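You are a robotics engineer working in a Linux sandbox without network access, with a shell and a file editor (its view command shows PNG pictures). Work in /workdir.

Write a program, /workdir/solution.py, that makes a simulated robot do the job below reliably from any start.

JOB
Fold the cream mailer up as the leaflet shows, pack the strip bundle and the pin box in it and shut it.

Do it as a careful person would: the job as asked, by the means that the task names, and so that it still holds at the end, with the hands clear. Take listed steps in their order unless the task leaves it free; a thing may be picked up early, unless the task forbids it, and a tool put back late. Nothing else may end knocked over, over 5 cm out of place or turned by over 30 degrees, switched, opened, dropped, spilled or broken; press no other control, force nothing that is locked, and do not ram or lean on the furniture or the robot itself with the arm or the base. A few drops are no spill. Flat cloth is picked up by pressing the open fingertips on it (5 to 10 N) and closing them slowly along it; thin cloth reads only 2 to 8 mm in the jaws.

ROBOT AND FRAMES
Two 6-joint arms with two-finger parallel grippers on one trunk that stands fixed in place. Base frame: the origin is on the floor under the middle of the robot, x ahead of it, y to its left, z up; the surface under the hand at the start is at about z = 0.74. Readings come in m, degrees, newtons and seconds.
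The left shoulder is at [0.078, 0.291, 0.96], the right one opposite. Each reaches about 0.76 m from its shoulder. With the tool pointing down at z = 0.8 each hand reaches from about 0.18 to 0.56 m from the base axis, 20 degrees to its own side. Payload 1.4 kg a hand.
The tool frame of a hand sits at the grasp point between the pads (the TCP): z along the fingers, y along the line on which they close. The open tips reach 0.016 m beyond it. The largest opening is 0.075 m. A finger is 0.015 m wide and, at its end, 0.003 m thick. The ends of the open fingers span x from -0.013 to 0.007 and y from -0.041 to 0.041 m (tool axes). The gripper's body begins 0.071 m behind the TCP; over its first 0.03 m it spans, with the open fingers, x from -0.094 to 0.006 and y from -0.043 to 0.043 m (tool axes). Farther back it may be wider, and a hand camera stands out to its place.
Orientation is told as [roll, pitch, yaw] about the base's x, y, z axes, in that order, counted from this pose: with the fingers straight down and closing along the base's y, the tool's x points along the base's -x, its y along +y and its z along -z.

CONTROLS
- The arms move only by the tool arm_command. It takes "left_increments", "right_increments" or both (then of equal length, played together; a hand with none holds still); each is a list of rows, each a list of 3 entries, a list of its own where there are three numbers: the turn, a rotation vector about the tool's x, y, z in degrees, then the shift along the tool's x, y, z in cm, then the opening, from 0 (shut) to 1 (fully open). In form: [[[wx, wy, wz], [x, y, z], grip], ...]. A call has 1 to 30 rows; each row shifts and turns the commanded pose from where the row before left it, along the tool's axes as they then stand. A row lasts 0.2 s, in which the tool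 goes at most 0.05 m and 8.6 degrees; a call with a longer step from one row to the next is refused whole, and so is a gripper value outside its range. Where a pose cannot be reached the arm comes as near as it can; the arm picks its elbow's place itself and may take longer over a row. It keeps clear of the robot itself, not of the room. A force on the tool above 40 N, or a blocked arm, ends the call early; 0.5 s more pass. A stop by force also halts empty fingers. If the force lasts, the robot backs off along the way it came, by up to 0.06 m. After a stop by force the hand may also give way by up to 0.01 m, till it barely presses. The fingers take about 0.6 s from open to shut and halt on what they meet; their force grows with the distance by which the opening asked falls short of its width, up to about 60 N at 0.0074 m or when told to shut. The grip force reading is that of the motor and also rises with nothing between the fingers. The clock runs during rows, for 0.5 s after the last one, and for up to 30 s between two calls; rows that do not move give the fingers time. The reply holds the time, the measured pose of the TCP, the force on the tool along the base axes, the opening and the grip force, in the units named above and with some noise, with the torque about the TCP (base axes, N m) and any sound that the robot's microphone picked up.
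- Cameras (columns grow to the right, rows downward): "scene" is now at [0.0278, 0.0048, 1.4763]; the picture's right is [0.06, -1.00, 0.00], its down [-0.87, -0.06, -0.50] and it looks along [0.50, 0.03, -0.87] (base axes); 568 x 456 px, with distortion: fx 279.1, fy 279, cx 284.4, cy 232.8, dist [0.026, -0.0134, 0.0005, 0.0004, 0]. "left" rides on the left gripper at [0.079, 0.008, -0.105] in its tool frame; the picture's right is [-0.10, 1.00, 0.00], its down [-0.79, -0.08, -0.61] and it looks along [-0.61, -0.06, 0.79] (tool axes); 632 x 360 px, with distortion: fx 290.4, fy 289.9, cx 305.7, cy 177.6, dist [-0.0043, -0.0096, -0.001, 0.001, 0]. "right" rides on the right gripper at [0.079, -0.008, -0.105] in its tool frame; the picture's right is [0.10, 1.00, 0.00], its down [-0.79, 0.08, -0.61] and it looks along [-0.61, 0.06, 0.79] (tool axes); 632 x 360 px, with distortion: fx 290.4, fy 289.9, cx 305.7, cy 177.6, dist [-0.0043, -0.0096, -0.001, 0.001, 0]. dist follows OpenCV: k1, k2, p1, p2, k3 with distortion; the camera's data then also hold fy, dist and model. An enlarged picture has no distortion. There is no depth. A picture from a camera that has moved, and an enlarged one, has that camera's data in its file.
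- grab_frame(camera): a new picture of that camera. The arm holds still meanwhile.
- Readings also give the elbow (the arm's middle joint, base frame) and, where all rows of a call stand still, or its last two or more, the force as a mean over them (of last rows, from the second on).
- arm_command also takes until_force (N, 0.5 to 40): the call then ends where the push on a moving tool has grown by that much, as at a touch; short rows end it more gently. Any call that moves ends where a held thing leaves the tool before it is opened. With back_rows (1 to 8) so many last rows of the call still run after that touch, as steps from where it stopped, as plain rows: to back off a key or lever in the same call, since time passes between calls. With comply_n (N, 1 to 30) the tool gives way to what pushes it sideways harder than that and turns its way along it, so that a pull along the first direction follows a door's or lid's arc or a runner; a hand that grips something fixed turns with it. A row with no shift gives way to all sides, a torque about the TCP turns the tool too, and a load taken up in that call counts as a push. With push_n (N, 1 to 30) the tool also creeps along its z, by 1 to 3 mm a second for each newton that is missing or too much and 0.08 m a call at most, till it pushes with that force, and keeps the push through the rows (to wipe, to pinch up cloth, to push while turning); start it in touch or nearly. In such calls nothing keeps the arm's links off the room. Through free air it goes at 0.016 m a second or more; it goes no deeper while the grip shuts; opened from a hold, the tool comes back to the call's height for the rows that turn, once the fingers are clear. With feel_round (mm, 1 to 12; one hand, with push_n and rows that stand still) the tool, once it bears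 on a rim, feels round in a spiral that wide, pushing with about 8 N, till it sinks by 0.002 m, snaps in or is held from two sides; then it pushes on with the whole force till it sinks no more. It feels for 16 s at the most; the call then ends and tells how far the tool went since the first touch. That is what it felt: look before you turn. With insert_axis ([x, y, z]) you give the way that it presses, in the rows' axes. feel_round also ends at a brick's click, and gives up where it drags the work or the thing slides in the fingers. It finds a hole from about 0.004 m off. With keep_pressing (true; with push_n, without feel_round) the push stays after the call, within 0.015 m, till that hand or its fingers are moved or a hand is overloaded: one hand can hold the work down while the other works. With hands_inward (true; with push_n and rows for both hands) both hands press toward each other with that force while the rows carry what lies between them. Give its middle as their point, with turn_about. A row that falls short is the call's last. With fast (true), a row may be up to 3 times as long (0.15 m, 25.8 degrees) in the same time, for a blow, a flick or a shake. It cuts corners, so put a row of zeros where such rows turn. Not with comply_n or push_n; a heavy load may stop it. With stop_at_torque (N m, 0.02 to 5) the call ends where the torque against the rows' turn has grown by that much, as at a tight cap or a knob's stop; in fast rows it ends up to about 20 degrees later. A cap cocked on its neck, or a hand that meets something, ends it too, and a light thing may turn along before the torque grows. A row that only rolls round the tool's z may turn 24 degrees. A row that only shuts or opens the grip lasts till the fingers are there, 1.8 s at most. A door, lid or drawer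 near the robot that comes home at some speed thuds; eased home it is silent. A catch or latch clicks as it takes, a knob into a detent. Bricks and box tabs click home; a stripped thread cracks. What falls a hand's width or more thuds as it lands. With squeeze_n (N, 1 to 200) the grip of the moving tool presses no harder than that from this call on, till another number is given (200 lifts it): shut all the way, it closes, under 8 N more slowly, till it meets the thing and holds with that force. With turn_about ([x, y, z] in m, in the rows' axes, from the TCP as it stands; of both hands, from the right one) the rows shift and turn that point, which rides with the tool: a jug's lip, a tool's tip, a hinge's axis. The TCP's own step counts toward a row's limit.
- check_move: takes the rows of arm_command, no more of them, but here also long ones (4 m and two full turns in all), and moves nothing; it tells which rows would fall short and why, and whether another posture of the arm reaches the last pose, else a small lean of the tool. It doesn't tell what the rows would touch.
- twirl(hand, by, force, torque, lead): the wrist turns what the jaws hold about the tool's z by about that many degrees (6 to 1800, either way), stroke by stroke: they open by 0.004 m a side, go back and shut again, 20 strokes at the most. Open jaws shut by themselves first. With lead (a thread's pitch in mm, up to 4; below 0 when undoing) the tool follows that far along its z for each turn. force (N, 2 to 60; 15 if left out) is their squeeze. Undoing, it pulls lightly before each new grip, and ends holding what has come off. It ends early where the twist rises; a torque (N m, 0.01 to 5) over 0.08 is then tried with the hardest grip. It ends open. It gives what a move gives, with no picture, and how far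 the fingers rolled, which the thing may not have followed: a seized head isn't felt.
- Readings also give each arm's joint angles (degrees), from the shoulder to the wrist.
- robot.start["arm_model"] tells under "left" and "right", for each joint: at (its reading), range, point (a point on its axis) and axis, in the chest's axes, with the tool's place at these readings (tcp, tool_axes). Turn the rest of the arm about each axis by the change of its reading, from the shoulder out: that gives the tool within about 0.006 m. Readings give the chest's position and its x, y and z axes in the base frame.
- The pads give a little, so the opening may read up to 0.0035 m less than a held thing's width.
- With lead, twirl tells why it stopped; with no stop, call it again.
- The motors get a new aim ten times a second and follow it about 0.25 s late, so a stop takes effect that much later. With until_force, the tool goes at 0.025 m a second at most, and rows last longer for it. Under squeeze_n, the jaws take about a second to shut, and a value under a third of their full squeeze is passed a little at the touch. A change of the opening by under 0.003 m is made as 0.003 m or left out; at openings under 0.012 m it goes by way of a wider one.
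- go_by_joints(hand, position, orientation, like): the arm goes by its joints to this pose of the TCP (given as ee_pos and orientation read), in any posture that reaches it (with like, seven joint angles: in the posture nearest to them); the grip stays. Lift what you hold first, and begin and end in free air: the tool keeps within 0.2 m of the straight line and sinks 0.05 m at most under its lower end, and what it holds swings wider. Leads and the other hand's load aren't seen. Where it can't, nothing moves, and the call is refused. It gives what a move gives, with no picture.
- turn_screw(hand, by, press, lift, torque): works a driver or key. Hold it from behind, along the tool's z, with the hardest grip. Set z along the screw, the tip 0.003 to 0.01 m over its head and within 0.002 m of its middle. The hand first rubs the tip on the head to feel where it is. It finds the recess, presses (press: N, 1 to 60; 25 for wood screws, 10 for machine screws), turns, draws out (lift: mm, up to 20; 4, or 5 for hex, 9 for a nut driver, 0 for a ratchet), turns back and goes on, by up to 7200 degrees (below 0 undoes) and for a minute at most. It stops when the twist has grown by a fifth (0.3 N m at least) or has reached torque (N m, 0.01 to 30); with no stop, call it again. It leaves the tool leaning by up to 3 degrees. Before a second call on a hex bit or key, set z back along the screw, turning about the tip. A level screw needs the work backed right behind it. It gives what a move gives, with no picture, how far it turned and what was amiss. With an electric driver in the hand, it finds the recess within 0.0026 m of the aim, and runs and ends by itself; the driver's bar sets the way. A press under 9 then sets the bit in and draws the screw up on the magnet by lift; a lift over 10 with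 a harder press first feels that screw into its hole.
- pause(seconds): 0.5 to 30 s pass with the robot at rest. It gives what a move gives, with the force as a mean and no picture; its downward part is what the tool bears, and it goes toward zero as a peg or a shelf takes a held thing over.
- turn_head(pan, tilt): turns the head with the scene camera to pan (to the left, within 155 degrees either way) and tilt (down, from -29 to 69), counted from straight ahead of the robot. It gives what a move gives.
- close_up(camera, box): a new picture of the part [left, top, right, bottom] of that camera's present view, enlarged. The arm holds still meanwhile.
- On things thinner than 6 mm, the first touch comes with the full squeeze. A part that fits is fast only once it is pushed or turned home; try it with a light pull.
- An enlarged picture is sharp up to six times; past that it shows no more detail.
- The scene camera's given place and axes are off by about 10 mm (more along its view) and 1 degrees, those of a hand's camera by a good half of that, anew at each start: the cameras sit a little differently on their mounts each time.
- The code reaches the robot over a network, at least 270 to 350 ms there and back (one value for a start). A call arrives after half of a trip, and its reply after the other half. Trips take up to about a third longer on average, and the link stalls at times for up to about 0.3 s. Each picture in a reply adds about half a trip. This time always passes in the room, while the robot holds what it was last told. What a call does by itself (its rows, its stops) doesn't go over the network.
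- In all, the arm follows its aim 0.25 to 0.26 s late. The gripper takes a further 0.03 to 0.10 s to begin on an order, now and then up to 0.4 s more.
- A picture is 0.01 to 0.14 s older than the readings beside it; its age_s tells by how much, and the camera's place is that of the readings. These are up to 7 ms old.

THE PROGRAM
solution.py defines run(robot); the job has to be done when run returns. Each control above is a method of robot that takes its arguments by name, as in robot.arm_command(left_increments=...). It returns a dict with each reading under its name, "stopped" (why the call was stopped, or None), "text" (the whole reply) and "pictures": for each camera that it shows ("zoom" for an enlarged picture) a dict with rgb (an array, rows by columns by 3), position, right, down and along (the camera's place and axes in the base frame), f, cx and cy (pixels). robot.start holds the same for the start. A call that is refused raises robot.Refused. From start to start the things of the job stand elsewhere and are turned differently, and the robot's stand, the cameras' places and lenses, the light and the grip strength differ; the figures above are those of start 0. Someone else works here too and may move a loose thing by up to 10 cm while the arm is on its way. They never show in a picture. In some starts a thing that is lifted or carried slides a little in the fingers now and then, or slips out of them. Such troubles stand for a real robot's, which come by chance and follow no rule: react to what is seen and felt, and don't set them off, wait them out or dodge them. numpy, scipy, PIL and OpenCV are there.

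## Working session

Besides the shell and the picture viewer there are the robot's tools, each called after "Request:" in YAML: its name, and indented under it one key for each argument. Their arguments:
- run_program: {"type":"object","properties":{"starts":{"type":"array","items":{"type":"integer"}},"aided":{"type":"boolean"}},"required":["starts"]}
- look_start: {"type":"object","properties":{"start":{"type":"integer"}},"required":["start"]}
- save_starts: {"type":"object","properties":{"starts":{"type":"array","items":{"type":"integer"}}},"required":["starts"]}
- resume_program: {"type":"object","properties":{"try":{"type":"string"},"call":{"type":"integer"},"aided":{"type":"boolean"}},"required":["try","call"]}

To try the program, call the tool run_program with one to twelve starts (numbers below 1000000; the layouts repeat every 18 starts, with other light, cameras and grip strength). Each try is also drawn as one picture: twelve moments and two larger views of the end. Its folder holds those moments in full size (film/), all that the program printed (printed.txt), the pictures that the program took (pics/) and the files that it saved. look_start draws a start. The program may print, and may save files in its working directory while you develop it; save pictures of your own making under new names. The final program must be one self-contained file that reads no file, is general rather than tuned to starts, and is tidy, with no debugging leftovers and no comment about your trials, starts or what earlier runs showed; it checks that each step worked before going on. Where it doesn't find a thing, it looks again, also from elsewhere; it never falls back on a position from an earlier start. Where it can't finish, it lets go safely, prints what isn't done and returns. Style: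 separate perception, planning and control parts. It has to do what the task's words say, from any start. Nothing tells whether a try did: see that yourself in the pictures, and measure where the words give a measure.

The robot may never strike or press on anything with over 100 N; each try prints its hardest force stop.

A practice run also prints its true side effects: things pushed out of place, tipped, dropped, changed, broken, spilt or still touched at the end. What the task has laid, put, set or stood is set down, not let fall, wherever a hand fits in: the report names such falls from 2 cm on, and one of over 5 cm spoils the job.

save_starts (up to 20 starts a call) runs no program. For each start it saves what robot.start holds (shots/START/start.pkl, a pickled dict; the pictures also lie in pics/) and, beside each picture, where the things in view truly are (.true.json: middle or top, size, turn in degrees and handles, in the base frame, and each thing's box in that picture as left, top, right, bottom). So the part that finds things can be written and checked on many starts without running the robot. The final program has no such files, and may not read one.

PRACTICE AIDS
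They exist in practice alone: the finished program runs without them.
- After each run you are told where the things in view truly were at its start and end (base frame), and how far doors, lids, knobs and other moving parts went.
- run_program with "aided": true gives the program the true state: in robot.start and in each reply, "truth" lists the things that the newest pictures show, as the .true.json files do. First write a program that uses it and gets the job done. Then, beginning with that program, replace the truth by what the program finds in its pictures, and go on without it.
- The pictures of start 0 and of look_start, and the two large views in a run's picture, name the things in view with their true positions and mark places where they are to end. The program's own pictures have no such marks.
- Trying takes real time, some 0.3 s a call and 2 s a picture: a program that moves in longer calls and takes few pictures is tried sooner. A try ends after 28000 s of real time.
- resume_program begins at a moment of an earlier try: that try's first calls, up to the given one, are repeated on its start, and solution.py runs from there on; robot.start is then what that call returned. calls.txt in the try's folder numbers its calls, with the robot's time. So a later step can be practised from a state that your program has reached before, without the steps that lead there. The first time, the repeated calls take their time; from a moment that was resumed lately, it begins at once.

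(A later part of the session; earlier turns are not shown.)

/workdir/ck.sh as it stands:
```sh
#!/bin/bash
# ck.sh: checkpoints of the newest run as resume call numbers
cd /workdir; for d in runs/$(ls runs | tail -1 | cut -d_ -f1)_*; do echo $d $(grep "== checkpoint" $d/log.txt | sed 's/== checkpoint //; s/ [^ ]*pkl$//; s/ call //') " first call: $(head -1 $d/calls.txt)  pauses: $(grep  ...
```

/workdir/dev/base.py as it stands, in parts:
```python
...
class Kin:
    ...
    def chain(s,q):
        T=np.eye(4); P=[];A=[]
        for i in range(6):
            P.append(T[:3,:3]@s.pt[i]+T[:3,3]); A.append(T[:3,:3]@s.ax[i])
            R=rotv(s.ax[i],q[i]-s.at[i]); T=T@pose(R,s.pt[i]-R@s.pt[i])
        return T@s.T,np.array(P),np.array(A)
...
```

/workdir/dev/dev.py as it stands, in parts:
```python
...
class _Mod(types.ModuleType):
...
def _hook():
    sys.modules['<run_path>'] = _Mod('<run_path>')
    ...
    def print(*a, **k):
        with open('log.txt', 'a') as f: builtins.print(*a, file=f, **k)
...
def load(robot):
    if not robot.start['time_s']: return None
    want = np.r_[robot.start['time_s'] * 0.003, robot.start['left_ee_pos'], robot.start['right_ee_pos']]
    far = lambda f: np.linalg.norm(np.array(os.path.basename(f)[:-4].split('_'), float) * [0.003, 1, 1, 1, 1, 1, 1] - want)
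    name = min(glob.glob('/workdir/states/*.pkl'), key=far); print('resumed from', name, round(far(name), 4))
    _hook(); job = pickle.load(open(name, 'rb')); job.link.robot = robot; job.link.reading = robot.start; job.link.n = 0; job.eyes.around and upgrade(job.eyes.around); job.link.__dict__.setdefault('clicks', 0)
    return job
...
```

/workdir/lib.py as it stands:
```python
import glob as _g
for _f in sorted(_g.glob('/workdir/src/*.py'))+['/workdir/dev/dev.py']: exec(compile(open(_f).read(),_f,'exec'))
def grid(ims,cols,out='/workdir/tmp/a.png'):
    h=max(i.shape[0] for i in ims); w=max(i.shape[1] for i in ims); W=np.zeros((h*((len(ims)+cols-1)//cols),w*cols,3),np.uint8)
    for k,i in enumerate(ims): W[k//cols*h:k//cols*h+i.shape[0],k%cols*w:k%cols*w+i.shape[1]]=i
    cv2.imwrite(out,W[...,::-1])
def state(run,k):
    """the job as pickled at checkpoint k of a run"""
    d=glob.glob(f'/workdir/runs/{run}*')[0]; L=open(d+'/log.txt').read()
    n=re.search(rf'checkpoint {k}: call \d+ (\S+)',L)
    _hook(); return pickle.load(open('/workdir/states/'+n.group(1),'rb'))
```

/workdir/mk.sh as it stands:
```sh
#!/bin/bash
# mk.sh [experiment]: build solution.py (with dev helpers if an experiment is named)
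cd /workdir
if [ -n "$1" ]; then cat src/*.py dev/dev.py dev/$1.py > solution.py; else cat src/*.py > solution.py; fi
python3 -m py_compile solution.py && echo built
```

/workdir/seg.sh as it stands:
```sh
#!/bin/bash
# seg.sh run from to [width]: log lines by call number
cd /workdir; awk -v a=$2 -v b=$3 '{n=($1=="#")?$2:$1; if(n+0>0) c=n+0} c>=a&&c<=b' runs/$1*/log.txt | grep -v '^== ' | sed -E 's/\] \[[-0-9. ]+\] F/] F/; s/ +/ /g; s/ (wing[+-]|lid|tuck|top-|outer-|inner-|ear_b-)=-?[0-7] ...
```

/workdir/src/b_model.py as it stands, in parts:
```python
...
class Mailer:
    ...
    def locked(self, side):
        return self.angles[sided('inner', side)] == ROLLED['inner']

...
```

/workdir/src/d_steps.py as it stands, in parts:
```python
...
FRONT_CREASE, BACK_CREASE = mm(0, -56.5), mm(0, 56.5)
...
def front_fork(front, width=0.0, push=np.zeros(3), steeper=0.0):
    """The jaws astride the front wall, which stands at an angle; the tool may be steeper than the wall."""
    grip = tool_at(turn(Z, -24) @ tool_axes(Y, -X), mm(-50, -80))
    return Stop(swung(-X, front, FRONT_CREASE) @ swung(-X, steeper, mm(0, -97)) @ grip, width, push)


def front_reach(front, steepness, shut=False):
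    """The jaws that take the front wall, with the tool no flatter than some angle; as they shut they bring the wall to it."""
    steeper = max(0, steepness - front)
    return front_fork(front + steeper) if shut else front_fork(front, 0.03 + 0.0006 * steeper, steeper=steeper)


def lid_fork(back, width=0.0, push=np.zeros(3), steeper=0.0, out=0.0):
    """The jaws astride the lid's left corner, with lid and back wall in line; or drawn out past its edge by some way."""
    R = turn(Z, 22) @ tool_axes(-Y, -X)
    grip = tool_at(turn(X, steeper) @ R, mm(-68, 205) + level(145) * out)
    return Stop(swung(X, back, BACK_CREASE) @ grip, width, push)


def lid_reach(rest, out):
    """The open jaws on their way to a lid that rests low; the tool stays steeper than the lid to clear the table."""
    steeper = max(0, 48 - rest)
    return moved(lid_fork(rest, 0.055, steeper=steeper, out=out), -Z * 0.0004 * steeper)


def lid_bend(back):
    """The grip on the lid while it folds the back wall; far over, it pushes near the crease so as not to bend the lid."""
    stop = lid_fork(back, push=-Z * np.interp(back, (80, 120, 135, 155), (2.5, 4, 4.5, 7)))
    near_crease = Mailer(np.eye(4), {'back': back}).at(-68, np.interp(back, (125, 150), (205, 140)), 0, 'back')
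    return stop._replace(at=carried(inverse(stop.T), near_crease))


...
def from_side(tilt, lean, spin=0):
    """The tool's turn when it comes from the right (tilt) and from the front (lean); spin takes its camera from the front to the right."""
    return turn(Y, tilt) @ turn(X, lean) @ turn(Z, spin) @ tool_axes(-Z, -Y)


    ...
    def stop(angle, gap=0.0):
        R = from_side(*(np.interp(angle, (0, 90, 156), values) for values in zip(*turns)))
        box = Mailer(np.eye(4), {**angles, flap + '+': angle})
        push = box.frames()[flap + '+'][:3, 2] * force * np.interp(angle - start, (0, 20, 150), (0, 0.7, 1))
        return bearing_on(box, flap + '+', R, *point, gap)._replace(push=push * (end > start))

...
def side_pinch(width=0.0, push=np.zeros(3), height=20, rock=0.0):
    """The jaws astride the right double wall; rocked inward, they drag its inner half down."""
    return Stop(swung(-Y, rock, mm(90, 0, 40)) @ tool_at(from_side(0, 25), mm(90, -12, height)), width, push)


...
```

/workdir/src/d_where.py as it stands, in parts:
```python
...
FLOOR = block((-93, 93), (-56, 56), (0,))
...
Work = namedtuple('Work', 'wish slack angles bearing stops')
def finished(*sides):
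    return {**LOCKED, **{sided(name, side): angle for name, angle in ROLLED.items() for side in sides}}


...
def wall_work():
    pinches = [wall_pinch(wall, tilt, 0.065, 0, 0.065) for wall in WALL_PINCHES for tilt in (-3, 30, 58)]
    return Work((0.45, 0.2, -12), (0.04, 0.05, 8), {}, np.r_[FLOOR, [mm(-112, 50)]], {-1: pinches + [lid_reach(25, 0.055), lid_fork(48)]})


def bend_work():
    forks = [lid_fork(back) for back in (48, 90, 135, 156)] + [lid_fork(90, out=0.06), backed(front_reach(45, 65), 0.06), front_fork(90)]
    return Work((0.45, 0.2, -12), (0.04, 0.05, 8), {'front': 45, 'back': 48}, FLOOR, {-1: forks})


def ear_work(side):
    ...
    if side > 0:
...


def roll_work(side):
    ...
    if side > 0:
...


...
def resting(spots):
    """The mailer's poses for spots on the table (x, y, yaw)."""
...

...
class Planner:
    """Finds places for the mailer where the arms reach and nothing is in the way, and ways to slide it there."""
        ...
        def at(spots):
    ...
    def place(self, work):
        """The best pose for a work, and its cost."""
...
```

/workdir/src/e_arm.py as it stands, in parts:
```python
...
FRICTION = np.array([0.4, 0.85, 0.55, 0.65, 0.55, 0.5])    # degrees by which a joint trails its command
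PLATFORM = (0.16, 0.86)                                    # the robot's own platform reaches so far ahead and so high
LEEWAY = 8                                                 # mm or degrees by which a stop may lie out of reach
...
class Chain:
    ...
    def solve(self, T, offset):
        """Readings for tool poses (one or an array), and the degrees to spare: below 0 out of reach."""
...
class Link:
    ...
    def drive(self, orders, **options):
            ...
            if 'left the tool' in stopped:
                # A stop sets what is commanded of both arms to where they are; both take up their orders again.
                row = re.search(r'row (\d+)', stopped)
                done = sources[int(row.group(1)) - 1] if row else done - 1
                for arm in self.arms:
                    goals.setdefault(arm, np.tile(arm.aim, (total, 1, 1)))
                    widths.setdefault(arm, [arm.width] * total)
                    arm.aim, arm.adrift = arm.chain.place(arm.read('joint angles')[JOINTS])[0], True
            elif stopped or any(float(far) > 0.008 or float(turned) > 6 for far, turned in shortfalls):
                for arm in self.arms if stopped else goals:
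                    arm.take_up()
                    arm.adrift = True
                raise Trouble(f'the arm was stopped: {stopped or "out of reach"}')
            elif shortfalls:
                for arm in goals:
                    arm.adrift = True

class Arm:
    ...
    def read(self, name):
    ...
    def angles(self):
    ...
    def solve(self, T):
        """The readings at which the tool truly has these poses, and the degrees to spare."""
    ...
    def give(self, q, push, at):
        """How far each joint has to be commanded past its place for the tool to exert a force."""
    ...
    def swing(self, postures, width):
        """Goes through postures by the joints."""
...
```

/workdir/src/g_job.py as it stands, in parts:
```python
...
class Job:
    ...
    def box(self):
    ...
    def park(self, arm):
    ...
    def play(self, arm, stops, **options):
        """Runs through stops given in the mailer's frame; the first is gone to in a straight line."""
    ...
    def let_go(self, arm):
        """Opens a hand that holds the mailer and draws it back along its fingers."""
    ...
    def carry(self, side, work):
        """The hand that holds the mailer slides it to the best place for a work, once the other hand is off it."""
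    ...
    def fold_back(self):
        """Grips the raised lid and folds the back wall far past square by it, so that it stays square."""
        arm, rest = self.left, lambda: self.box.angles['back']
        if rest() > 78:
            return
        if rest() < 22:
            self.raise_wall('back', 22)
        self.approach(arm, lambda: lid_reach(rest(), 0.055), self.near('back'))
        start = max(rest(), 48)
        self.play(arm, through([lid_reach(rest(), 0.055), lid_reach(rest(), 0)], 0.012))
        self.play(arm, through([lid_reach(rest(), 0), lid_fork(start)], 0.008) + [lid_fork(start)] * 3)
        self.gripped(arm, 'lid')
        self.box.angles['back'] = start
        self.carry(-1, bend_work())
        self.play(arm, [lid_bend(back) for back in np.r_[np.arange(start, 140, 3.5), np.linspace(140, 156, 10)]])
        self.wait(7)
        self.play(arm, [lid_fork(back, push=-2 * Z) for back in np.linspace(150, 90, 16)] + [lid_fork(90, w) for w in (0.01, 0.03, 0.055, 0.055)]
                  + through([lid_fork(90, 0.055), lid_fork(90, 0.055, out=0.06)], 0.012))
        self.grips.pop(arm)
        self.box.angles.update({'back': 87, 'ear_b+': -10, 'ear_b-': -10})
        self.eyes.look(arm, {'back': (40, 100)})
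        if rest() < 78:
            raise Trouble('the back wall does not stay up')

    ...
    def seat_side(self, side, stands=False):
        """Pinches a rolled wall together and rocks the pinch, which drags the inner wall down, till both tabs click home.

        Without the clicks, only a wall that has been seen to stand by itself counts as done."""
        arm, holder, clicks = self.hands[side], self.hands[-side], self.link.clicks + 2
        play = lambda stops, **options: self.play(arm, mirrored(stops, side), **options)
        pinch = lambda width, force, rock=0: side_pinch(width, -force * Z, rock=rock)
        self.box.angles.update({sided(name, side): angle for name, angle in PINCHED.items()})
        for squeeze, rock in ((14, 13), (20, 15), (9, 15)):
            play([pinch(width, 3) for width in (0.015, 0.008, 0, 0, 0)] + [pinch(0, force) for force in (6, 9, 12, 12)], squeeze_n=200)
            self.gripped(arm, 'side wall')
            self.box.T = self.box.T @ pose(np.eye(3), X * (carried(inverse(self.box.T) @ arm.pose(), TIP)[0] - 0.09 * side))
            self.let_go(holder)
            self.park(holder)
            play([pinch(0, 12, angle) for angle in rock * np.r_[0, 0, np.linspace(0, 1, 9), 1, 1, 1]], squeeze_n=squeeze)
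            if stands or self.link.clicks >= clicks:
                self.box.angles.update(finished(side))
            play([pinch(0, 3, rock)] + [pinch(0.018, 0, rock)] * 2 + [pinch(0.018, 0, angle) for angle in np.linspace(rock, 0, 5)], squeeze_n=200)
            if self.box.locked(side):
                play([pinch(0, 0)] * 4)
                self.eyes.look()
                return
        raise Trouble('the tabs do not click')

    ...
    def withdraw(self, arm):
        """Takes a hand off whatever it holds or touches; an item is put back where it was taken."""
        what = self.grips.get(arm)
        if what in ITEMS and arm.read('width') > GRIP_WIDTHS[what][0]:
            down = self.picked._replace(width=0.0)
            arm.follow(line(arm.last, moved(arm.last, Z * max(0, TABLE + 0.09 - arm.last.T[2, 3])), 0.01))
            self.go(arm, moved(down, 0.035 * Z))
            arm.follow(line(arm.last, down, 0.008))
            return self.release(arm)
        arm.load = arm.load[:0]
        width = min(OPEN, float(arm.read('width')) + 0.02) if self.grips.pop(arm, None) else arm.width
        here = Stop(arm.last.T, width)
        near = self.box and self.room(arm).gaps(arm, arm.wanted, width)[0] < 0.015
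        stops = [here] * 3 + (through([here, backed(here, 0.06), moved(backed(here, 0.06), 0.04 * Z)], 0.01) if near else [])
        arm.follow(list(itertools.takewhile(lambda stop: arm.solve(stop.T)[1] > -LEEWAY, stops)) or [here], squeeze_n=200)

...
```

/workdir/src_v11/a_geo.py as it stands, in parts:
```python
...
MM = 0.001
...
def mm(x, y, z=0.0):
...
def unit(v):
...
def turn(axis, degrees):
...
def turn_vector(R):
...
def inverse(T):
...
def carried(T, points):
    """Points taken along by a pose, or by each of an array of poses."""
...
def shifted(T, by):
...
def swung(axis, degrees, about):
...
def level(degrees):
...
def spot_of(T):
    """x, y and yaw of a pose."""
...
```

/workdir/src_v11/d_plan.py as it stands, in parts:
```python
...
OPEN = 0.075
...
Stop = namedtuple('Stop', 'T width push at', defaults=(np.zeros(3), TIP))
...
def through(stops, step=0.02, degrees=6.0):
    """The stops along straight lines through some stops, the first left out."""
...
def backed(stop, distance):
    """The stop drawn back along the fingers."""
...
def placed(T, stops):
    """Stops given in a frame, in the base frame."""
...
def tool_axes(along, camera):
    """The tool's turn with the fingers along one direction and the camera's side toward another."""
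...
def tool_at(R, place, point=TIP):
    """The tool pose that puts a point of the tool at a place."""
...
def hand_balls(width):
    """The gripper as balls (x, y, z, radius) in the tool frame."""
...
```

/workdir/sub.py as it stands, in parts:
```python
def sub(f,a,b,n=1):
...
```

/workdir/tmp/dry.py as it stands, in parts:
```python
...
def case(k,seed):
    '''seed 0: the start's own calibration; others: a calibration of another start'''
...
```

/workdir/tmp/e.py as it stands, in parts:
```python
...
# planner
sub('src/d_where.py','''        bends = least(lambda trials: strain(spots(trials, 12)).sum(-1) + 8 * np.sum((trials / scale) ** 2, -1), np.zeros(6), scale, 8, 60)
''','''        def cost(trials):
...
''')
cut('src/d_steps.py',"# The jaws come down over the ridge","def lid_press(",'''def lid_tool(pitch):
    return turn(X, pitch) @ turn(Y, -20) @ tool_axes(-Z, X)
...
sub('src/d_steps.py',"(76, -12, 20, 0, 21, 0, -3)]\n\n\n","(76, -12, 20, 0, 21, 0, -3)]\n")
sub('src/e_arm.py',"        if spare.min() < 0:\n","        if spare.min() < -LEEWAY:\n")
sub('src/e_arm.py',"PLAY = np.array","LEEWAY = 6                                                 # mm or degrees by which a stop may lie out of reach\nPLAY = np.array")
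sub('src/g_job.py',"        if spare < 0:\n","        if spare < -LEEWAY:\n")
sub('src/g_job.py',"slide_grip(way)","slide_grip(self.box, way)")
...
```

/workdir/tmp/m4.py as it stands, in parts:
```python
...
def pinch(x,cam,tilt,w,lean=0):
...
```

```bash
cd /workdir; cat > tmp/pr3.py <<'EOF'
from lib import *
import lib
lib._hook()
L,R,out=pickle.load(open('runs/080_start1/probe.pkl','rb'))
pos,neg=[],[]
for kind,TL,wl,Ts,w,text in out:
    if kind!='pair': continue
    m=re.findall(r'\(row (\d+): ([^;]*); short by ([\d.]+) m and ([\d.]+)',text)
    if m and int(m[0][0])<3: continue
    k=int(m[0][0])-1 if m else 29
    T=Ts[k]
    if m: T=shifted(T,unit(Ts[0][:3,3]-T[:3,3])*float(m[0][2]))
    (pos if m and 'other' in m[0][1] else neg).append((TL,T,wl,w))
def segs(a,T):
    q=a.solve(T)[0]; _,P,_=a.chain.place(q); return P
n=len(hand_balls(0))
s=np.linspace(0,1,25)[:,None]
def feats(TL,TR,wl,w):
    PL,PR=segs(L,TL),segs(R,TR)
    f=[]
    parts=lambda P,T:[P[2]+s*(P[3]-P[2]),P[3]+s*(P[4]-P[3]),carried(T,mm(-44,0,-200)+s*mm(0,0,100)),carried(T,mm(-44,0,-100)+s*mm(0,0,40)),carried(T,mm(0,0,-100)+s*mm(0,0,100))]
    return np.array([[cdist(a,b).min() for b in parts(PR,TR)] for a in parts(PL,TL)])*1e3
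FP=np.array([feats(*p) for p in pos]); FN=np.array([feats(*p) for p in neg])
print('pos min\n',FP.min(0).round(),'\npos max\n',FP.max(0).round(),'\nneg min\n',FN.min(0).round())
print(carried(inverse(pos[0][0]),segs(L,pos[0][0])[3:])*1e3)
def capsule(x,S):
    return np.array([cdist(carried(TL,(x[:3]+s*(x[3:6]-x[:3]))*MM),carried(TR,(x[:3]+s*(x[3:6]-x[:3]))*MM)).min()*1e3-x[6] for TL,TR,_,_ in S])
for x0 in ([-44,0,-180,-44,0,-60,100],[0,0,-180,0,0,0,100],[-44,0,-200,0,0,0,90]):
    r=least_squares(lambda x:np.r_[capsule(x,pos),np.minimum(0,capsule(x,neg))],np.array(x0,float),loss='soft_l1',f_scale=2)
    print(r.x.round(),np.percentile(capsule(r.x,pos),[0,10,50,90,100]).round(1),np.percentile(capsule(r.x,neg),[0,5]).round(1))
EOF
python3 tmp/pr3.py
```

```text
pos min
 [[131. 110. 129. 179. 179.]
 [130.  84. 115. 118. 123.]
 [139.  81.  90.  91.  91.]
 [158.  83.  77.  75.  68.]
 [201. 126. 120. 109.  82.]] 
pos max
 [[174. 160. 172. 237. 257.]
 [172. 132. 165. 194. 219.]
 [174. 124. 139. 150. 163.]
 [200. 137. 135. 142. 144.]
 [239. 175. 179. 186. 182.]] 
neg min
 [[131. 115. 127. 163. 172.]
 [128.  84. 111. 113. 126.]
 [141.  82.  91.  91.  82.]
 [153.  87.  81.  77.  58.]
 [194. 128. 119. 110.  71.]]
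[[ -76.77   -3.03 -232.56]
 [ -47.61   39.4  -166.3 ]
 [ -44.04    0.01 -131.06]]
[ -65.   50. -175.  -32.  -12.  -35.   66.] [-9.9 -5.9  1.8 11.7 24.2] [-14.9  -4.5]
[ -65.   50. -175.  -32.  -13.  -33.   65.] [-10.   -5.9   1.8  11.7  24. ] [-14.9  -4.5]
[ -57.   39. -175.  -12.  -18.  -33.   84.] [-8.6 -4.9  1.8 11.7 27.1] [-11.7  -3. ]
```

```bash
cd /workdir; cat > dev/p2.py <<'EOF'
def rows_for(a, Ts, ws):
    out = []
    for T, w in zip(Ts, ws):
        D, a = inverse(a) @ T, T
        out.append([np.degrees(turn_vector(D[:3, :3])).tolist(), (100 * D[:3, 3]).tolist(), w / OPEN])
    return out
def cmd(a, stop):
    q = a.solve(stop.T)[0]
    return a.chain.place(q + a.give(q, stop.push, stop.at))[0]
def run(robot):
    job = Job(robot); L, R = job.left, job.right
    for a in (L, R): job.park(a)
    B = resting(np.array([.385, .24, -80.])); B[2, 3] += .12
    L.swing([L.solve(B @ front_fork(90).T)[0]], 0)
    R.swing([R.solve(shifted(B @ side_pinch().T, B[:3, 0] * .08))[0]], 0)
    def limit(spot, x, slant, lean, y, w, f):
        B = resting(np.array(spot))
        hold = Stop(swung(-X, 90, FRONT_CREASE) @ tool_at(turn(Z, -slant) @ tool_axes(Y, -X), mm(x, -80)), 0, -8 * Z)
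        P = [Stop(swung(-Y, r, mm(90, 0, 40)) @ tool_at(from_side(0, lean), mm(90, y, 20)), w, -f * Z) for r in np.r_[-25, np.arange(0, 29)]]
        r = robot.check_move(left_increments=rows_for(L.aim, [cmd(L, placed(B, [hold])[0])] * 30, [0] * 30), right_increments=rows_for(R.aim, [cmd(R, s) for s in placed(B, P)], [w] * 30))
        m = re.findall(r'\(row (\d+): ([^;]*);', r['text'])
        return f'{int(m[0][0]) - 2:3d}{"*" if "other" in m[0][1] else " "}' if m else ' ok '
    spots = [(.348, .218, -75), (.385, .24, -80), (.385, .2, -80), (.35, .2, -88), (.385, .2, -70), (.41, .2, -80), (.385, .16, -80)]
    for x, slant, lean, y in [(-50, 24, 25, -12), (-65, 24, 25, -12), (-50, 32, 25, -12), (-65, 32, 25, -12), (-50, 24, 15, -12), (-50, 24, 35, -12), (-50, 24, 25, 8), (-50, 24, 25, -30)]:
        print((x, slant, lean, y), ' | '.join(' '.join(limit(s, x, slant, lean, y, w, f) for w, f in ((0, 12), (.018, 0))) for s in spots))
EOF
./mk.sh p2
```

```text
built
```

Request:
run_program:
  starts: [1]
  aided: true

```text
start 1: the program ran to its end; ended at 61 s after 116 calls; force stops 0; side effects: none; picture: runs/081_start1/film.png
truly, at the start (base frame, m): cream mailer middle [0.453, 0.214, 0.741], turned -110.0 degrees; strip bundle middle [0.465, -0.153, 0.756], turned -76.0 degrees; cream mailer inside top [0.457, 0.212, 0.743], turned -110.0 degrees; pin box middle [0.377, -0.175, 0.756], turned -83.0 degrees; cream mailer front wall middle [0.373, 0.244, 0.741], turned to 0.0 degrees (shut 90.0, open 0.0); cream mailer right front ear middle [0.334, 0.135, 0.741], turned to -0.0 degrees (shut 90.0, open 0.0); cream mailer left front ear middle [0.414, 0.351, 0.741], turned to -0.0 degrees (shut 90.0, open 0.0); cream mailer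 right outer wall middle [0.41, 0.098, 0.741], turned to -0.0 degrees (shut 90.0, open 0.0); cream mailer left outer wall middle [0.496, 0.329, 0.741], turned to -0.0 degrees (shut 90.0, open 0.0); cream mailer right wall top middle [0.399, 0.068, 0.741], turned to 0.0 degrees (shut 90.0, open 0.0); cream mailer back wall middle [0.534, 0.184, 0.741], turned to -0.0 degrees (shut 90.0, open 0.0); cream mailer left wall top middle [0.507, 0.36, 0.741], turned to 0.0 degrees (shut 90.0, open 0.0); cream mailer right inner wall middle [0.387, 0.037, 0.741], turned to 0.0 degrees (shut 90.0, open 0.0); cream mailer right back ear middle [0.492, 0.076, 0.741], turned to 0.0 degrees (shut 90.0, open 0.0); cream mailer left back ear middle [0.572, 0.292, 0.741], turned to 0.0 degrees (shut 90.0, open 0.0); cream mailer left inner wall middle [0.519, 0.39, 0.741], turned to 0.0 degrees (shut 90.0, open 0.0)
truly, at the end (base frame, m): cream mailer middle [0.453, 0.214, 0.741], turned -110.0 degrees; strip bundle middle [0.465, -0.153, 0.756], turned -76.0 degrees; cream mailer inside top [0.457, 0.212, 0.743], turned -110.0 degrees; pin box middle [0.377, -0.175, 0.756], turned -83.0 degrees; cream mailer right wall top middle [0.399, 0.068, 0.741], turned to 0.0 degrees (shut 90.0, open 0.0); cream mailer right inner wall middle [0.387, 0.037, 0.741], turned to 0.0 degrees (shut 90.0, open 0.0); cream mailer right outer wall middle [0.41, 0.098, 0.741], turned to -0.0 degrees (shut 90.0, open 0.0); cream mailer front wall middle [0.373, 0.244, 0.741], turned to 0.0 degrees (shut 90.0, open 0.0); cream mailer right back ear middle [0.492, 0.076, 0.741], turned to 0.0 degrees (shut 90.0, open 0.0); cream mailer right front ear middle [0.334, 0.135, 0.741], turned to -0.0 degrees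 (shut 90.0, open 0.0); cream mailer left front ear middle [0.414, 0.351, 0.741], turned to -0.0 degrees (shut 90.0, open 0.0); cream mailer right lid wing middle [0.577, 0.057, 0.741], turned to 0.0 degrees (shut 90.0, open 0.0); cream mailer back wall middle [0.534, 0.184, 0.741], turned to -0.0 degrees (shut 90.0, open 0.0); cream mailer left outer wall middle [0.496, 0.329, 0.741], turned to -0.0 degrees (shut 90.0, open 0.0); cream mailer left wall top middle [0.507, 0.36, 0.741], turned to 0.0 degrees (shut 90.0, open 0.0); black order tray middle [0.421, -0.162, 0.745], turned -79.0 degrees
truly, parts that move: cream mailer front wall turns from 90 (shut) to 0 (open) degrees: 0 at the start, 0 to 0 on the way, 0 at the end; cream mailer right front ear turns from 90 (shut) to 0 (open) degrees: -0 at the start, -0 to -0 on the way, -0 at the end; cream mailer left front ear turns from 90 (shut) to 0 (open) degrees: -0 at the start, -0 to -0 on the way, -0 at the end; cream mailer right outer wall turns from 90 (shut) to 0 (open) degrees: -0 at the start, -0 to -0 on the way, -0 at the end; cream mailer left outer wall turns from 90 (shut) to 0 (open) degrees: -0 at the start, -0 to -0 on the way, -0 at the end; cream mailer right wall top turns from 90 (shut) to 0 (open) degrees: 0 at the start, 0 to 0 on the way, 0 at the end; cream mailer back wall turns from 90 (shut) to 0 (open) degrees: -0 at the start, -0 to -0 on the way, -0 at the end; cream mailer left wall top turns from 90 (shut) to 0 (open) degrees: 0 at the start, 0 to 0 on the way, 0 at the end
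```

```bash
cd /workdir; cat runs/081_start1/log.txt | cut -c1-200; tail -3 runs/081_start1/printed.txt | cut -c1-200
```

```text
(-50, 24, 25, -12)  17*  17* |  13*  26* |  17*  18* |  11*  20* |  22*  16* |  19*  18* |  21*  14*
(-65, 24, 25, -12)  20*  23* |  17*  ok  |  20*  ok  |  13*  24* |  27*  20* |  20*  ok  |  23*  22*
(-50, 32, 25, -12)  20*  ok  |  17*  ok  |  20*  ok  |  12*  25* |  27*  25* |  20*  ok  |  23*  26*
(-65, 32, 25, -12)  24*  ok  |  25*  ok  |  23*  ok  |  15*  27* |  ok   ok  |  24*  ok  |  27*  ok 
(-50, 24, 15, -12)  26*  18* |  24*  ok  |  25*  ok  |  22*  ok  |  28*  21* |  25*  ok  |  24*  20*
(-50, 24, 35, -12)  12*  24* |   9*  22* |  12*  25* |  -1   18* |  19*  20* |  13*  26* |  16*  21*
(-50, 24, 25, 8)  22*  16* |  20*  ok  |  22*  16* |  17*  19* |  27*  20* |  22*  ok  |  20*  17*
(-50, 24, 25, -30)  14*  19* |  10*  22* |  14*  20* |  -1   20* |  20*  16* |  15*  20* |  18*  18*
```

```bash
cd /workdir; cat tmp/marg.py; cat > tmp/rk.py <<'EOF'
import sys; sys.path.insert(0,'tmp')
from dry import *
h,S,T,its=case(7,0); R=h[1]; L=h[-1]
spots = [(.348, .218, -75), (.385, .24, -80), (.385, .2, -80), (.35, .2, -88), (.385, .2, -70), (.41, .2, -80), (.385, .16, -80)]
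for lean,y in ((25,-12),(20,-12),(15,-12),(20,-2),(25,8)):
    print(lean,y,[[int(R.solve(resting(np.array(s))@swung(-Y, r, mm(90, 0, 40)) @ tool_at(from_side(0, lean), mm(90, y, 20)))[1]) for r in (0,13)] for s in spots])
for k in range(18):
    h,S,T,its=case(k,0); P=Planner(h,S)
    print(k,*[(spot_of(P.place(w)[0]).round(3).tolist(),round(float(P.place(w)[1]))) for w in (bend_work(),ear_work(1),roll_work(1))])
EOF
python3 tmp/rk.py
```

```text
from lib import *
import sys,lib
Planner.place=lib._place
R=pickle.load(open('tmp/real.pkl','rb'))
for name in sys.argv[2:]:
  print(name)
  for k in eval(sys.argv[1]):
    h,S,T,its=R[k]; P=Planner(h,S); w=eval(name); G,c=P.place(w)
    cloud=carried(G,np.vstack(Mailer(np.eye(4),w.angles).slabs())); out=''
    for side,stops in w.stops.items():
        a=h[side]; Ts=G@np.array([s.T for s in stops]); r=a.solve(Ts)[1]; l=a.leeway(Ts,S)
        out+=f' | {side}/{len(r)}: '+' '.join(f'{i}{"r" if r[i]-l[i]<.1 else "c"}{l[i]:.0f}' for i in range(len(r)) if l[i]<7)
    print(' ',k,spot_of(G).round(3).tolist()[:2],round(spot_of(G)[2]),'cost',round(c),'clear %.0f'%(S.clearance(cloud).min()/MM),'edge %.0f'%((carried(G,w.bearing)[:,0].min()-S.front)/MM),out)
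25 -12 [[56, 28], [29, -10], [56, 24], [54, 31], [58, 30], [50, 13], [63, 46]]
20 -12 [[49, 11], [14, -26], [48, 9], [49, 20], [42, 12], [34, -3], [56, 38]]
15 -12 [[33, -3], [-1, -41], [31, -6], [43, 8], [23, -6], [17, -19], [48, 27]]
20 -2 [[43, 5], [7, -32], [41, 2], [48, 15], [34, 4], [26, -9], [54, 36]]
25 8 [[52, 15], [16, -22], [50, 12], [53, 23], [45, 15], [36, 0], [61, 44]]
0 ([0.376, 0.317, 3.634], 104) ([0.38, 0.25, -80.617], 0) ([0.373, 0.192, -79.13], 12)
1 ([0.45, 0.2, -12.0], 0) ([0.385, 0.25, -80.0], 0) ([0.38, 0.215, -79.497], 3)
2 ([0.426, 0.197, -10.808], 0) ([0.38, 0.264, -80.935], 1) ([0.372, 0.19, -79.407], 13)
3 ([0.45, 0.2, -12.0], 0) ([0.385, 0.25, -80.0], 0) ([0.38, 0.215, -79.497], 3)
4 ([0.375, 0.349, 6.656], 18) ([0.373, 0.303, -83.36], 17) ([0.372, 0.19, -79.407], 13)
5 ([0.45, 0.2, -12.0], 0) ([0.345, 0.342, -79.799], 129) ([0.372, 0.206, -80.051], 7)
6 ([0.452, 0.192, -12.877], 0) ([0.385, 0.25, -80.0], 0) ([0.378, 0.205, -79.199], 6)
7 ([0.45, 0.2, -12.0], 0) ([0.385, 0.25, -80.0], 0) ([0.379, 0.212, -79.617], 4)
8 ([0.417, 0.308, 0.399], 8) ([0.397, 0.296, -81.101], 15) ([0.379, 0.209, -79.257], 5)
9 ([0.45, 0.2, -12.0], 0) ([0.385, 0.25, -80.0], 0) ([0.376, 0.203, -79.312], 7)
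10 ([0.398, 0.228, -6.308], 3) ([0.381, 0.259, -81.074], 1) ([0.378, 0.205, -79.199], 6)
11 ([0.45, 0.2, -12.0], 0) ([0.385, 0.25, -80.0], 0) ([0.378, 0.211, -79.421], 4)
12 ([0.448, 0.194, -12.391], 0) ([0.378, 0.319, -82.962], 25) ([0.379, 0.209, -79.257], 5)
13 ([0.44, 0.191, -12.825], 0) ([0.384, 0.272, -80.196], 2) ([0.38, 0.215, -79.497], 3)
14 ([0.45, 0.2, -12.0], 0) ([0.361, 0.315, -82.602], 30) ([0.365, 0.196, -76.995], 15)
15 ([0.385, 0.28, -1.077], 7) ([0.369, 0.25, -82.229], 4) ([0.377, 0.201, -79.247], 7)
16 ([0.375, 0.342, 4.772], 16) ([0.361, 0.335, -83.474], 43) ([0.375, 0.201, -79.27], 8)
17 ([0.45, 0.2, -12.0], 0) ([0.32, 0.341, -78.049], 178) ([0.348, 0.218, -74.934], 24)
```

```bash
cd /workdir; ls shots/0 shots/0/pics; python3 tools.py -c 3 -s 0.9 shots/0/pics/000_scene.png shots/4/pics/000_scene.png shots/17/pics/000_scene.png; python3 tmp/marg.py '[0,4,16]' 'bend_work()'; ./seg.sh 079_start18 100 135 170 | head -30
```

```text
shots/0:
pics
start.pkl

shots/0/pics:
000_left.json
000_left.png
000_left.true.json
000_right.json
000_right.png
000_right.true.json
000_scene.json
000_scene.png
000_scene.true.json
bend_work()
  0 [0.376, 0.317] 4 cost 104 clear 4 edge 92  | -1/7: 4c3 5c3
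  4 [0.375, 0.349] 7 cost 18 clear 12 edge 92  | -1/7: 
  16 [0.375, 0.342] 5 cost 16 clear 12 edge 89  | -1/7: 
101 l raise_wa miss [0.3 2.4 2.9] F [-0.2 0.3 -2.9] w 0.0677 g 0.0 front=56 back=6 | [0.385, 0.164, 0.747] -28.0 t5
104 look l 243/290 145/168 moved 3 err [0.1 1.4 1.9] back=0(6) | front=64(56)
105 l raise_wa miss [-3.5 0.7 -0.3] F [ 0.6 -1. 21.5] w 0.0677 g 0.0 front=56 back=6 | [0.385, 0.164, 0.744] -28.0 t2
106 l raise_wa miss [-1.5 2.2 -0.1] F [ 2.1 3.1 18.9] w 0.0581 g 11.4 front=56 back=7 | [0.386, 0.166, 0.742] -29.0 t0
107 l raise_wa miss [-1.8 -0.7 -5.5] F [ 0.5 10.5 20.2] w 0.0513 g 14.6 front=56 back=64 | [0.384, 0.161, 0.742] -29.0 t0
109 l raise_wa miss [-2.2 3. 2.4] F [-0.7 0.5 -3.4] w 0.0677 g 0.1 front=56 back=25 | [0.383, 0.16, 0.741] -29.0 t0
112 look l 246/265 136/146 moved 8 err [-0. 1.3 1.3] back=25(25) | 
115 look l 314/338 183/301 moved 5 err [ 0.2 -2.1 -0.4] back=26(25) | 
116 l fold_bac miss [-4. -0.2 -1.6] F [ 4.2 2.2 -1. ] w 0.0547 g 0.0 back=25 | [0.383, 0.16, 0.741] -29.0 t0
117 l fold_bac miss [-3.3 0.1 0.8] F [ 2.5 1.3 -0.5] w 0.002 g 59.9 front=56 back=40 | [0.381, 0.157, 0.745] -29.0 t3
 place [0.382, 0.323, 0.337] 138 strain 126
119 look - 286/329 moved 5 err [-0.1 -1.5 0.6] | front=50(56) back=45(39)
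 # 121 left hand out of reach, approached as far as the arm can: row 3 (row 3: the arm would meet the robot's body; short by 0.008 m and 1.0 degrees)
121 l fold_bac miss [ 0.9 11.9 20.6] F [-1.2 2. 6.4] w 0.0024 g 59.7 front=55 back=139 lid=9 | [0.382, 0.302, 0.741] 1.0 t0
123 l fold_bac miss [ 8. 35.6 8.8] F [ 0.8 -1.3 -2.8] w 0.0551 g 0.0 front=55 back=81 ear_b+=-1 | [0.365, 0.315, 0.742] -2.0 t0
125 look l 287/372 293/384 moved 16 err [0.1 3.4 0.9] back=82(81) | ear_b+=-9(-1) ear_b-=-10(-1)
--- 6 fold the right ears in t=301
130 look l 200/236 152/184 moved 5 err [ 0.2 -1.2 0.9] front=56(55) | ear_b-=-9(-1)
 # 131 left hand out of reach, approached as far as the arm can: row 4 (row 4: the arm would meet the robot's body; short by 0.005 m and 0.0 degrees)
131 l take miss [-17.4 -20.6 23.1] F [ 0. -0.3 1.5] w 0.0452 g 0.1 front=55 back=81 outer+=1 | [0.365, 0.315, 0.742] -2.0 t0
fold the right ears in: the left hand does not hold the front wall
TROUBLE the left hand does not hold the front wall ['attempt:1975', 'fold_ears:1741', 'steady:1716', 'take_front:1583', 'take:1577', 'gripped:1569']
 front=55 back=81 outer+=1 | [0.365, 0.315, 0.742] -2.0 t0 [0.0452, 0.0751]
```

View /workdir/tmp/a.png

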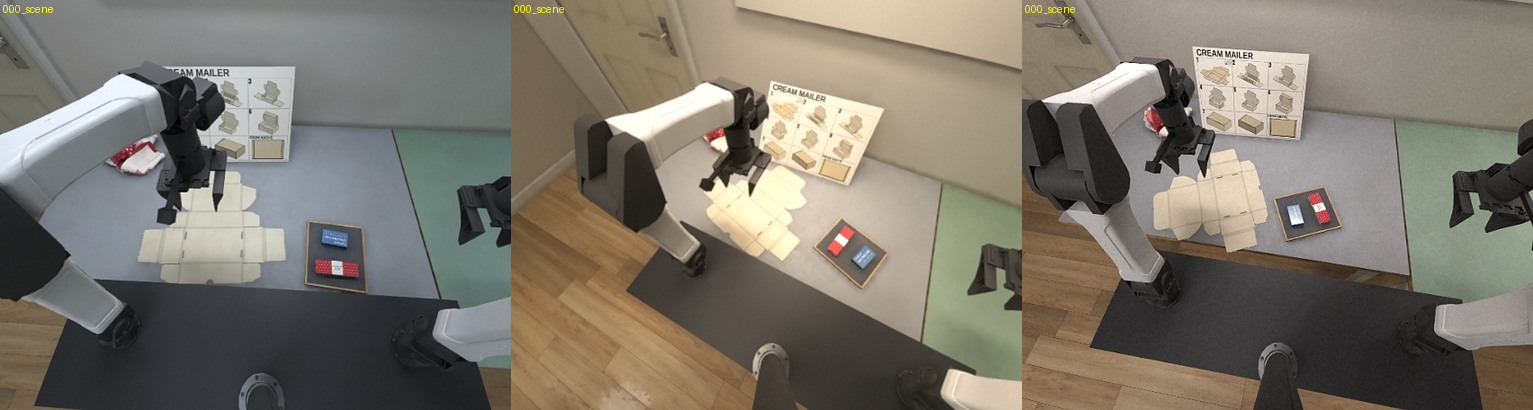

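```bash
cd /workdir; grep -n "TROUBLE\|^--- " runs/079_start34/log.txt | cut -c1-110 | tail -12; ./seg.sh 079_start34 170 215 210 | grep -v '^ place' | head -34
```

```text
8:--- 2 slide the blank within reach  t=44
38:--- 3 calibrate the right arm  t=133
42:--- 4 raise the front wall  t=176
60:--- 5 raise the back wall  t=242
81:--- 6 fold the right ears in  t=328
96:--- 7 roll the right wall  t=401
114:TROUBLE the tabs do not click ['attempt:1975', 'roll_side:1793', 'seat_side:1817']
125:TROUBLE the side wall does not roll over ['attempt:1975', 'roll_side:1792']
137:TROUBLE the side wall does not roll over ['attempt:1975', 'roll_side:1792']
145:TROUBLE the side wall does not roll over ['attempt:1975', 'roll_side:1792']
157:TROUBLE the side wall does not roll over ['attempt:1975', 'roll_side:1792']
165:TROUBLE the side wall does not roll over ['attempt:1975', 'roll_side:1792']
171 look l 88/157 194/228 moved 6 err [ 0.6 -0.8 1.4] front=56(55) | 
172 l take miss [-0.3 1.1 -1.7] F [-0.7 0.5 1.7] w 0.0022 g 54.9 front=54 back=84 ear_b+=-6 | [0.38, 0.343, 0.741] 6.0 t0
173 l take_fro miss [-1.7 -0.6 -2.5] F [ 0.4 -1.5 1.5] w 0.0022 g 55.1 front=89 back=83 ear_b+=-6 | [0.378, 0.345, 0.742] 6.0 t0
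175 look - 340/391 moved 11 err [0.7 1.4 0.3] | 
179 look r 325/361 73/87 moved 6 err [ 0.3 -0.7 -0.1] ear_b+=-3(-6) back=82(81) | 
180 r fold_fla miss [ 4.6 -1.7 4.3] F [-5.3 -8.7 4. ] w 0.0 g 40.3 front=90 back=71 ear_b+=157 | [0.356, 0.327, 0.741] -82.0 t0
182 r fold_fla miss [-1.1 -1.2 -4.1] F [ 4.7 4.3 -3.3] w 0.0 g 40.6 front=90 back=68 ear_b+=92 | [0.356, 0.327, 0.741] -82.0 t0
184 look r 337/352 166/191 moved 2 err [ 0.3 -2. -0.7] ear_b+=92(92) back=68(68) | 
187 look r 299/319 235/269 moved 3 err [ 0.5 -3.8 -0.1] ear_f+=-0(0) front=90(90) | 
188 r fold_fla miss [-3.9 -0.6 0.3] F [-1.7 -5.3 1.1] w 0.0 g 40.7 front=90 back=68 ear_f+=164 ear_b+=92 | [0.356, 0.328, 0.741] -82.0 t0
190 r fold_fla miss [-0.6 -0.9 -2.9] F [ 3.9 4.8 -3.2] w 0.0 g 40.5 front=90 back=68 ear_f+=96 ear_b+=92 | [0.356, 0.328, 0.741] -82.0 t0
192 look r 373/387 246/301 moved 2 err [ 0.5 -2.7 -0.7] ear_f+=97(96) front=90(90) | 
--- 7 roll the right wall t=401
196 r stand_ba miss [-0.6 -1. -5.1] F [ 5.2 3.1 -3.4] w 0.0 g 40.8 front=90 back=85 ear_f+=96 ear_b+=92 | [0.356, 0.328, 0.741] -82.0 t0
199 look r 372/416 224/301 moved 2 err [ 0.3 -3.6 -0.5] | 
200 l shovel miss [3.4 2.1 0.4] F [-2.3 -2.9 0.5] w 0.0022 g 54.8 front=89 back=83 ear_f+=96 | [0.358, 0.329, 0.76] -82.0 t8
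201 r shovel miss [-0.6 -0.7 0.4] F [-2.7 -2.7 2.9] w 0.0041 g 0.0 front=89 back=83 ear_f+=96 | [0.358, 0.329, 0.76] -82.0 t8
206 look r 302/354 138/239 moved 11 err [0.4 0.3 0.5] outer+=48(47) top+=4(6) inner+=4(5) | 
208 r roll_sid miss [-3.1 0.7 -1.8] F [-2.7 -3.6 2.3] w 0.0211 g 1.3 front=89 back=83 ear_f+=90 ear_b+=89 outer+=89 top+=82 inner+=84 | [0.378, 0.203, 0.743] -77.0 t1
209 r <lambda> miss [-4.2 -0.4 -3.2] F [-1.2 -0.1 9.2] w 0.0085 g 55.1 front=89 back=83 ear_f+=90 ear_b+=90 outer+=90 top+=68 inner+=112 | [0.378, 0.205, 0.743] -77.0 t1
212 r <lambda> miss [-4.7 2.3 -4.3] F [-2.5 -6.2 12. ] w 0.0141 g 17.8 front=84 back=83 ear_f+=90 ear_b+=90 outer+=90 top+=77 inner+=103 | [0.378, 0.205, 0.741] -77.0 t0
213 r <lambda> miss [ 1.4 3. -0.4] F [ 2.9 6.1 -0.9] w 0.0178 g 1.1 front=82 back=82 ear_f+=89 ear_b+=90 outer+=89 top+=64 inner+=105 | [0.38, 0.203, 0.741] -75.0 t0
214 r <lambda> miss [-1.5 -0.5 -3.9] F [3.7 5.5 9.4] w 0.0081 g 55.2 front=82 back=82 ear_f+=90 ear_b+=90 outer+=90 top+=66 inner+=113 | [0.38, 0.205, 0.743] -76.0 t1
215 r <lambda> miss [-2.1 14.6 -3.6] F [-0.8 -3.4 12.3] w 0.0129 g 23.0 front=82 back=82 ear_f+=90 ear_b+=90 outer+=90 top+=68 inner+=112 | [0.382, 0.216, 0.741] -77.0 t0
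```

```bash
cd /workdir; sed -n 114,126p runs/079_start34/log.txt | sed -E 's/ +/ /g' | cut -c1-230; ./ck.sh 079_start34 2>&1 | tail -3
```

```text
TROUBLE the tabs do not click ['attempt:1975', 'roll_side:1793', 'seat_side:1817']
 front=81 back=82 lid=3 ear_f+=89 ear_b+=89 outer+=90 top+=61 inner+=108 wing+=1 | [0.384, 0.202, 0.742] -76.0 t0 [0.03, 0.0181]
224 look - 430/476 moved 28 err [0.7 2.3 0.5] outer+=51(nan) front=56(57) back=79(79) ear_b+=37(nan) ear_f+=83(nan) | 
227 look l 350/388 135/166 moved 3 err [ 0.6 1.7 -1.2] front=56(57) | ear_b+=37(89)
228 l take miss [ 2.8 -1.7 0.1] [-0.2 -0.2 -0.1] F [-3.3 -0.8 0.8] w 0.0022 g 54.4 front=73 back=79 lid=3 ear_f+=85 ear_b+=89 inner+=66 ear_b-=-6 | [0.363, 0.189, 0.743] -80.0 t2
229 l take_fro miss [-2. -0.2 -2.6] [ 0.2 0.6 -0.2] F [-4.6 -1.4 1.4] w 0.0022 g 54.9 front=90 back=79 lid=3 ear_f+=87 ear_b+=89 inner+=66 ear_b-=-6 | [0.36, 0.191, 0.742] -80.0 t0
231 look - 290/345 moved 7 err [0.7 2.4 0.7] | ear_b+=37(89)
234 r stand_ba miss [ 0.8 0.7 -3.4] [-0.1 0.1 -0.1] F [ 7.7 2.7 -5.4] w 0.0 g 38.5 front=91 back=85 ear_b+=89 outer+=51 top+=40 inner+=66 wing+=2 ear_b-=-6 | [0.371, 0.201, 0.742] -78.0 t0
237 look r 281/332 99/162 moved 8 err [ 0.6 0.1 -0.3] | ear_b+=36(89) top+=46(40)
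238 r roll_sid miss [-6.4 9. 23.3] [3.3 3. 0.4] F [ -6.2 -11. 9.9] w 0.0374 g 50.1 front=90 back=91 lid=3 ear_f+=116 ear_b+=118 outer+=91 top+=-2 inner+=121 wing+=-2 | [0.373, 0.203, 0.741] -77.0 t0
roll the right wall: the side wall does not roll over
TROUBLE the side wall does not roll over ['attempt:1975', 'roll_side:1792']
 front=90 back=91 lid=3 ear_f+=115 ear_b+=117 outer+=91 top+=-4 inner+=124 wing+=-2 | [0.373, 0.203, 0.741] -77.0 t0 [0.0022, 0.0374]
runs/081_start1  first call: 1 3.0 s arm_command  pauses: 
```

```bash
cd /workdir; cp -r src src_v12; cat sub.py; cat > tmp/ed.py <<'EOF'
from sub import *
sub('src/d_steps.py', "grip = tool_at(turn(Z, -24) @ tool_axes(Y, -X), mm(-50, -80))", "grip = tool_at(turn(Z, -32) @ tool_axes(Y, -X), mm(-58, -80))")
sub('src/d_steps.py', "mm(-68, 205) + level(145) * out)", "mm(-54, 205) + level(150) * out)")
sub('src/d_steps.py', ".at(-68, np.interp(back, (125, 150), (205, 140)), 0, 'back')", ".at(-54, np.interp(back, (125, 150), (205, 140)), 0, 'back')")
sub('src/d_where.py', "[lid_reach(25, 0.055), lid_fork(48)]", "[lid_reach(25, 0.068), lid_fork(48)]")
sub('src/d_where.py', """    forks = [lid_fork(back) for back in (48, 90, 135, 156)] + [lid_fork(90, out=0.06), backed(front_reach(45, 65), 0.06), front_fork(90)]
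    return Work((0.45, 0.2, -12), (0.04, 0.05, 8), {'front': 45, 'back': 48}, FLOOR, {-1: forks})
""", """    return Work((0.44, 0.2, -12), (0.04, 0.05, 8), {'front': 45, 'back': 48}, FLOOR, {-1: [lid_fork(back) for back in (48, 90, 135, 156)]})


def front_work():
    forks = [lid_fork(90), lid_fork(90, out=0.07), backed(front_reach(45, 55), 0.06), front_reach(45, 55), front_fork(90)]
    return Work((0.44, 0.2, -15), (0.04, 0.05, 20), {'front': 45, 'back': 88}, FLOOR, {-1: forks})
""")
sub('src/e_arm.py', "PLATFORM = (0.16, 0.86) ", "PLATFORM = (0.167, 0.86)")
sub('src/e_arm.py', "elif stopped or any(", "elif stopped or 'would meet' in reply['text'] or any(")
sub('src/g_job.py', "lid_reach(rest(), 0.055), self.near", "lid_reach(rest(), 0.068), self.near")
sub('src/g_job.py', "through([lid_reach(rest(), 0.055), lid_reach(rest(), 0)]", "through([lid_reach(rest(), 0.068), lid_reach(rest(), 0)]")
sub('src/g_job.py', """        self.play(arm, [lid_fork(back, push=-2 * Z) for back in np.linspace(150, 90, 16)] + [lid_fork(90, w) for w in (0.01, 0.03, 0.055, 0.055)]
                  + through([lid_fork(90, 0.055), lid_fork(90, 0.055, out=0.06)], 0.012))
        self.grips.pop(arm)
        self.box.angles.update({'back': 87, 'ear_b+': -10, 'ear_b-': -10})
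""", """        self.play(arm, [lid_fork(back, push=-2 * Z) for back in np.linspace(150, 90, 16)])
        self.box.angles.update({'back': 88, 'ear_b+': -10, 'ear_b-': -10})
        self.carry(-1, front_work())
        self.play(arm, [lid_fork(90, w) for w in (0, 0.01, 0.03, 0.055, 0.055)] + through([lid_fork(90, 0.055), lid_fork(90, 0.055, out=0.07)], 0.012))
        self.grips.pop(arm)
""")
sub('src/g_job.py', """        for squeeze, rock in ((14, 13), (20, 15), (9, 15)):
""", """        for squeeze in (14, 20, 9):
""")
sub('src/g_job.py', """            self.let_go(holder)
            self.park(holder)
            play([pinch(0, 12, angle) for angle in rock * np.r_[0, 0, np.linspace(0, 1, 9), 1, 1, 1]], squeeze_n=squeeze)
            if stands or self.link.clicks >= clicks:
                self.box.angles.update(finished(side))
""", """            if self.box.locked(-side):
                self.let_go(holder)
                self.park(holder)
            for start, rock in ((0, 9), (9, 12), (12, 15)):
                play([pinch(0, 12, angle) for angle in np.r_[start, start, np.arange(start, rock, 1.5), rock, rock, rock]], squeeze_n=squeeze)
                if self.link.clicks >= clicks:
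                    break
            if stands or self.link.clicks >= clicks:
                self.box.angles.update(finished(side))
""")
sub('src/g_job.py', """        width = min(OPEN, float(arm.read('width')) + 0.02) if self.grips.pop(arm, None) else arm.width
        here = Stop(arm.last.T, width)
""", """        springy = self.box and not self.box.locked(1 if arm is self.right else -1) and self.grips.get(arm) in (None, 'side wall')
        width = OPEN if springy else min(OPEN, float(arm.read('width')) + 0.025)
        self.grips.pop(arm, None)
        here = Stop(arm.last.T, width)
""")
EOF
python3 tmp/ed.py; sed -i 's/s.clicks+=2\*(o.get(.squeeze_n.)==20)/s.clicks+=2*(o.get("squeeze_n")==20)/' tmp/dry.py; python3 tmp/marg.py '[0,1,2,4,8,10,15,16]' 'wall_work()' 'bend_work()' 'front_work()' 'ear_work(1)' 'roll_work(1)'
```

```text
def sub(f,a,b,n=1):
    f='/workdir/'+f; s=open(f).read(); assert s.count(a)>=1,(f,a); open(f,'w').write(s.replace(a,b) if n==0 else s.replace(a,b,n))
def cut(f,a,b,new=''):
    f='/workdir/'+f; s=open(f).read(); i=s.index(a); j=s.index(b,i+1) if b else len(s); open(f,'w').write(s[:i]+new+s[j:])
wall_work()
  0 [0.391, 0.111] -22 cost 7 clear 14 edge 96  | -1/8: Traceback (most recent call last):
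  File "/workdir/tmp/marg.py", line 8, in <module>
    h,S,T,its=R[k]; P=Planner(h,S); w=eval(name); G,c=P.place(w)
              ~^^^
KeyError: 1
```

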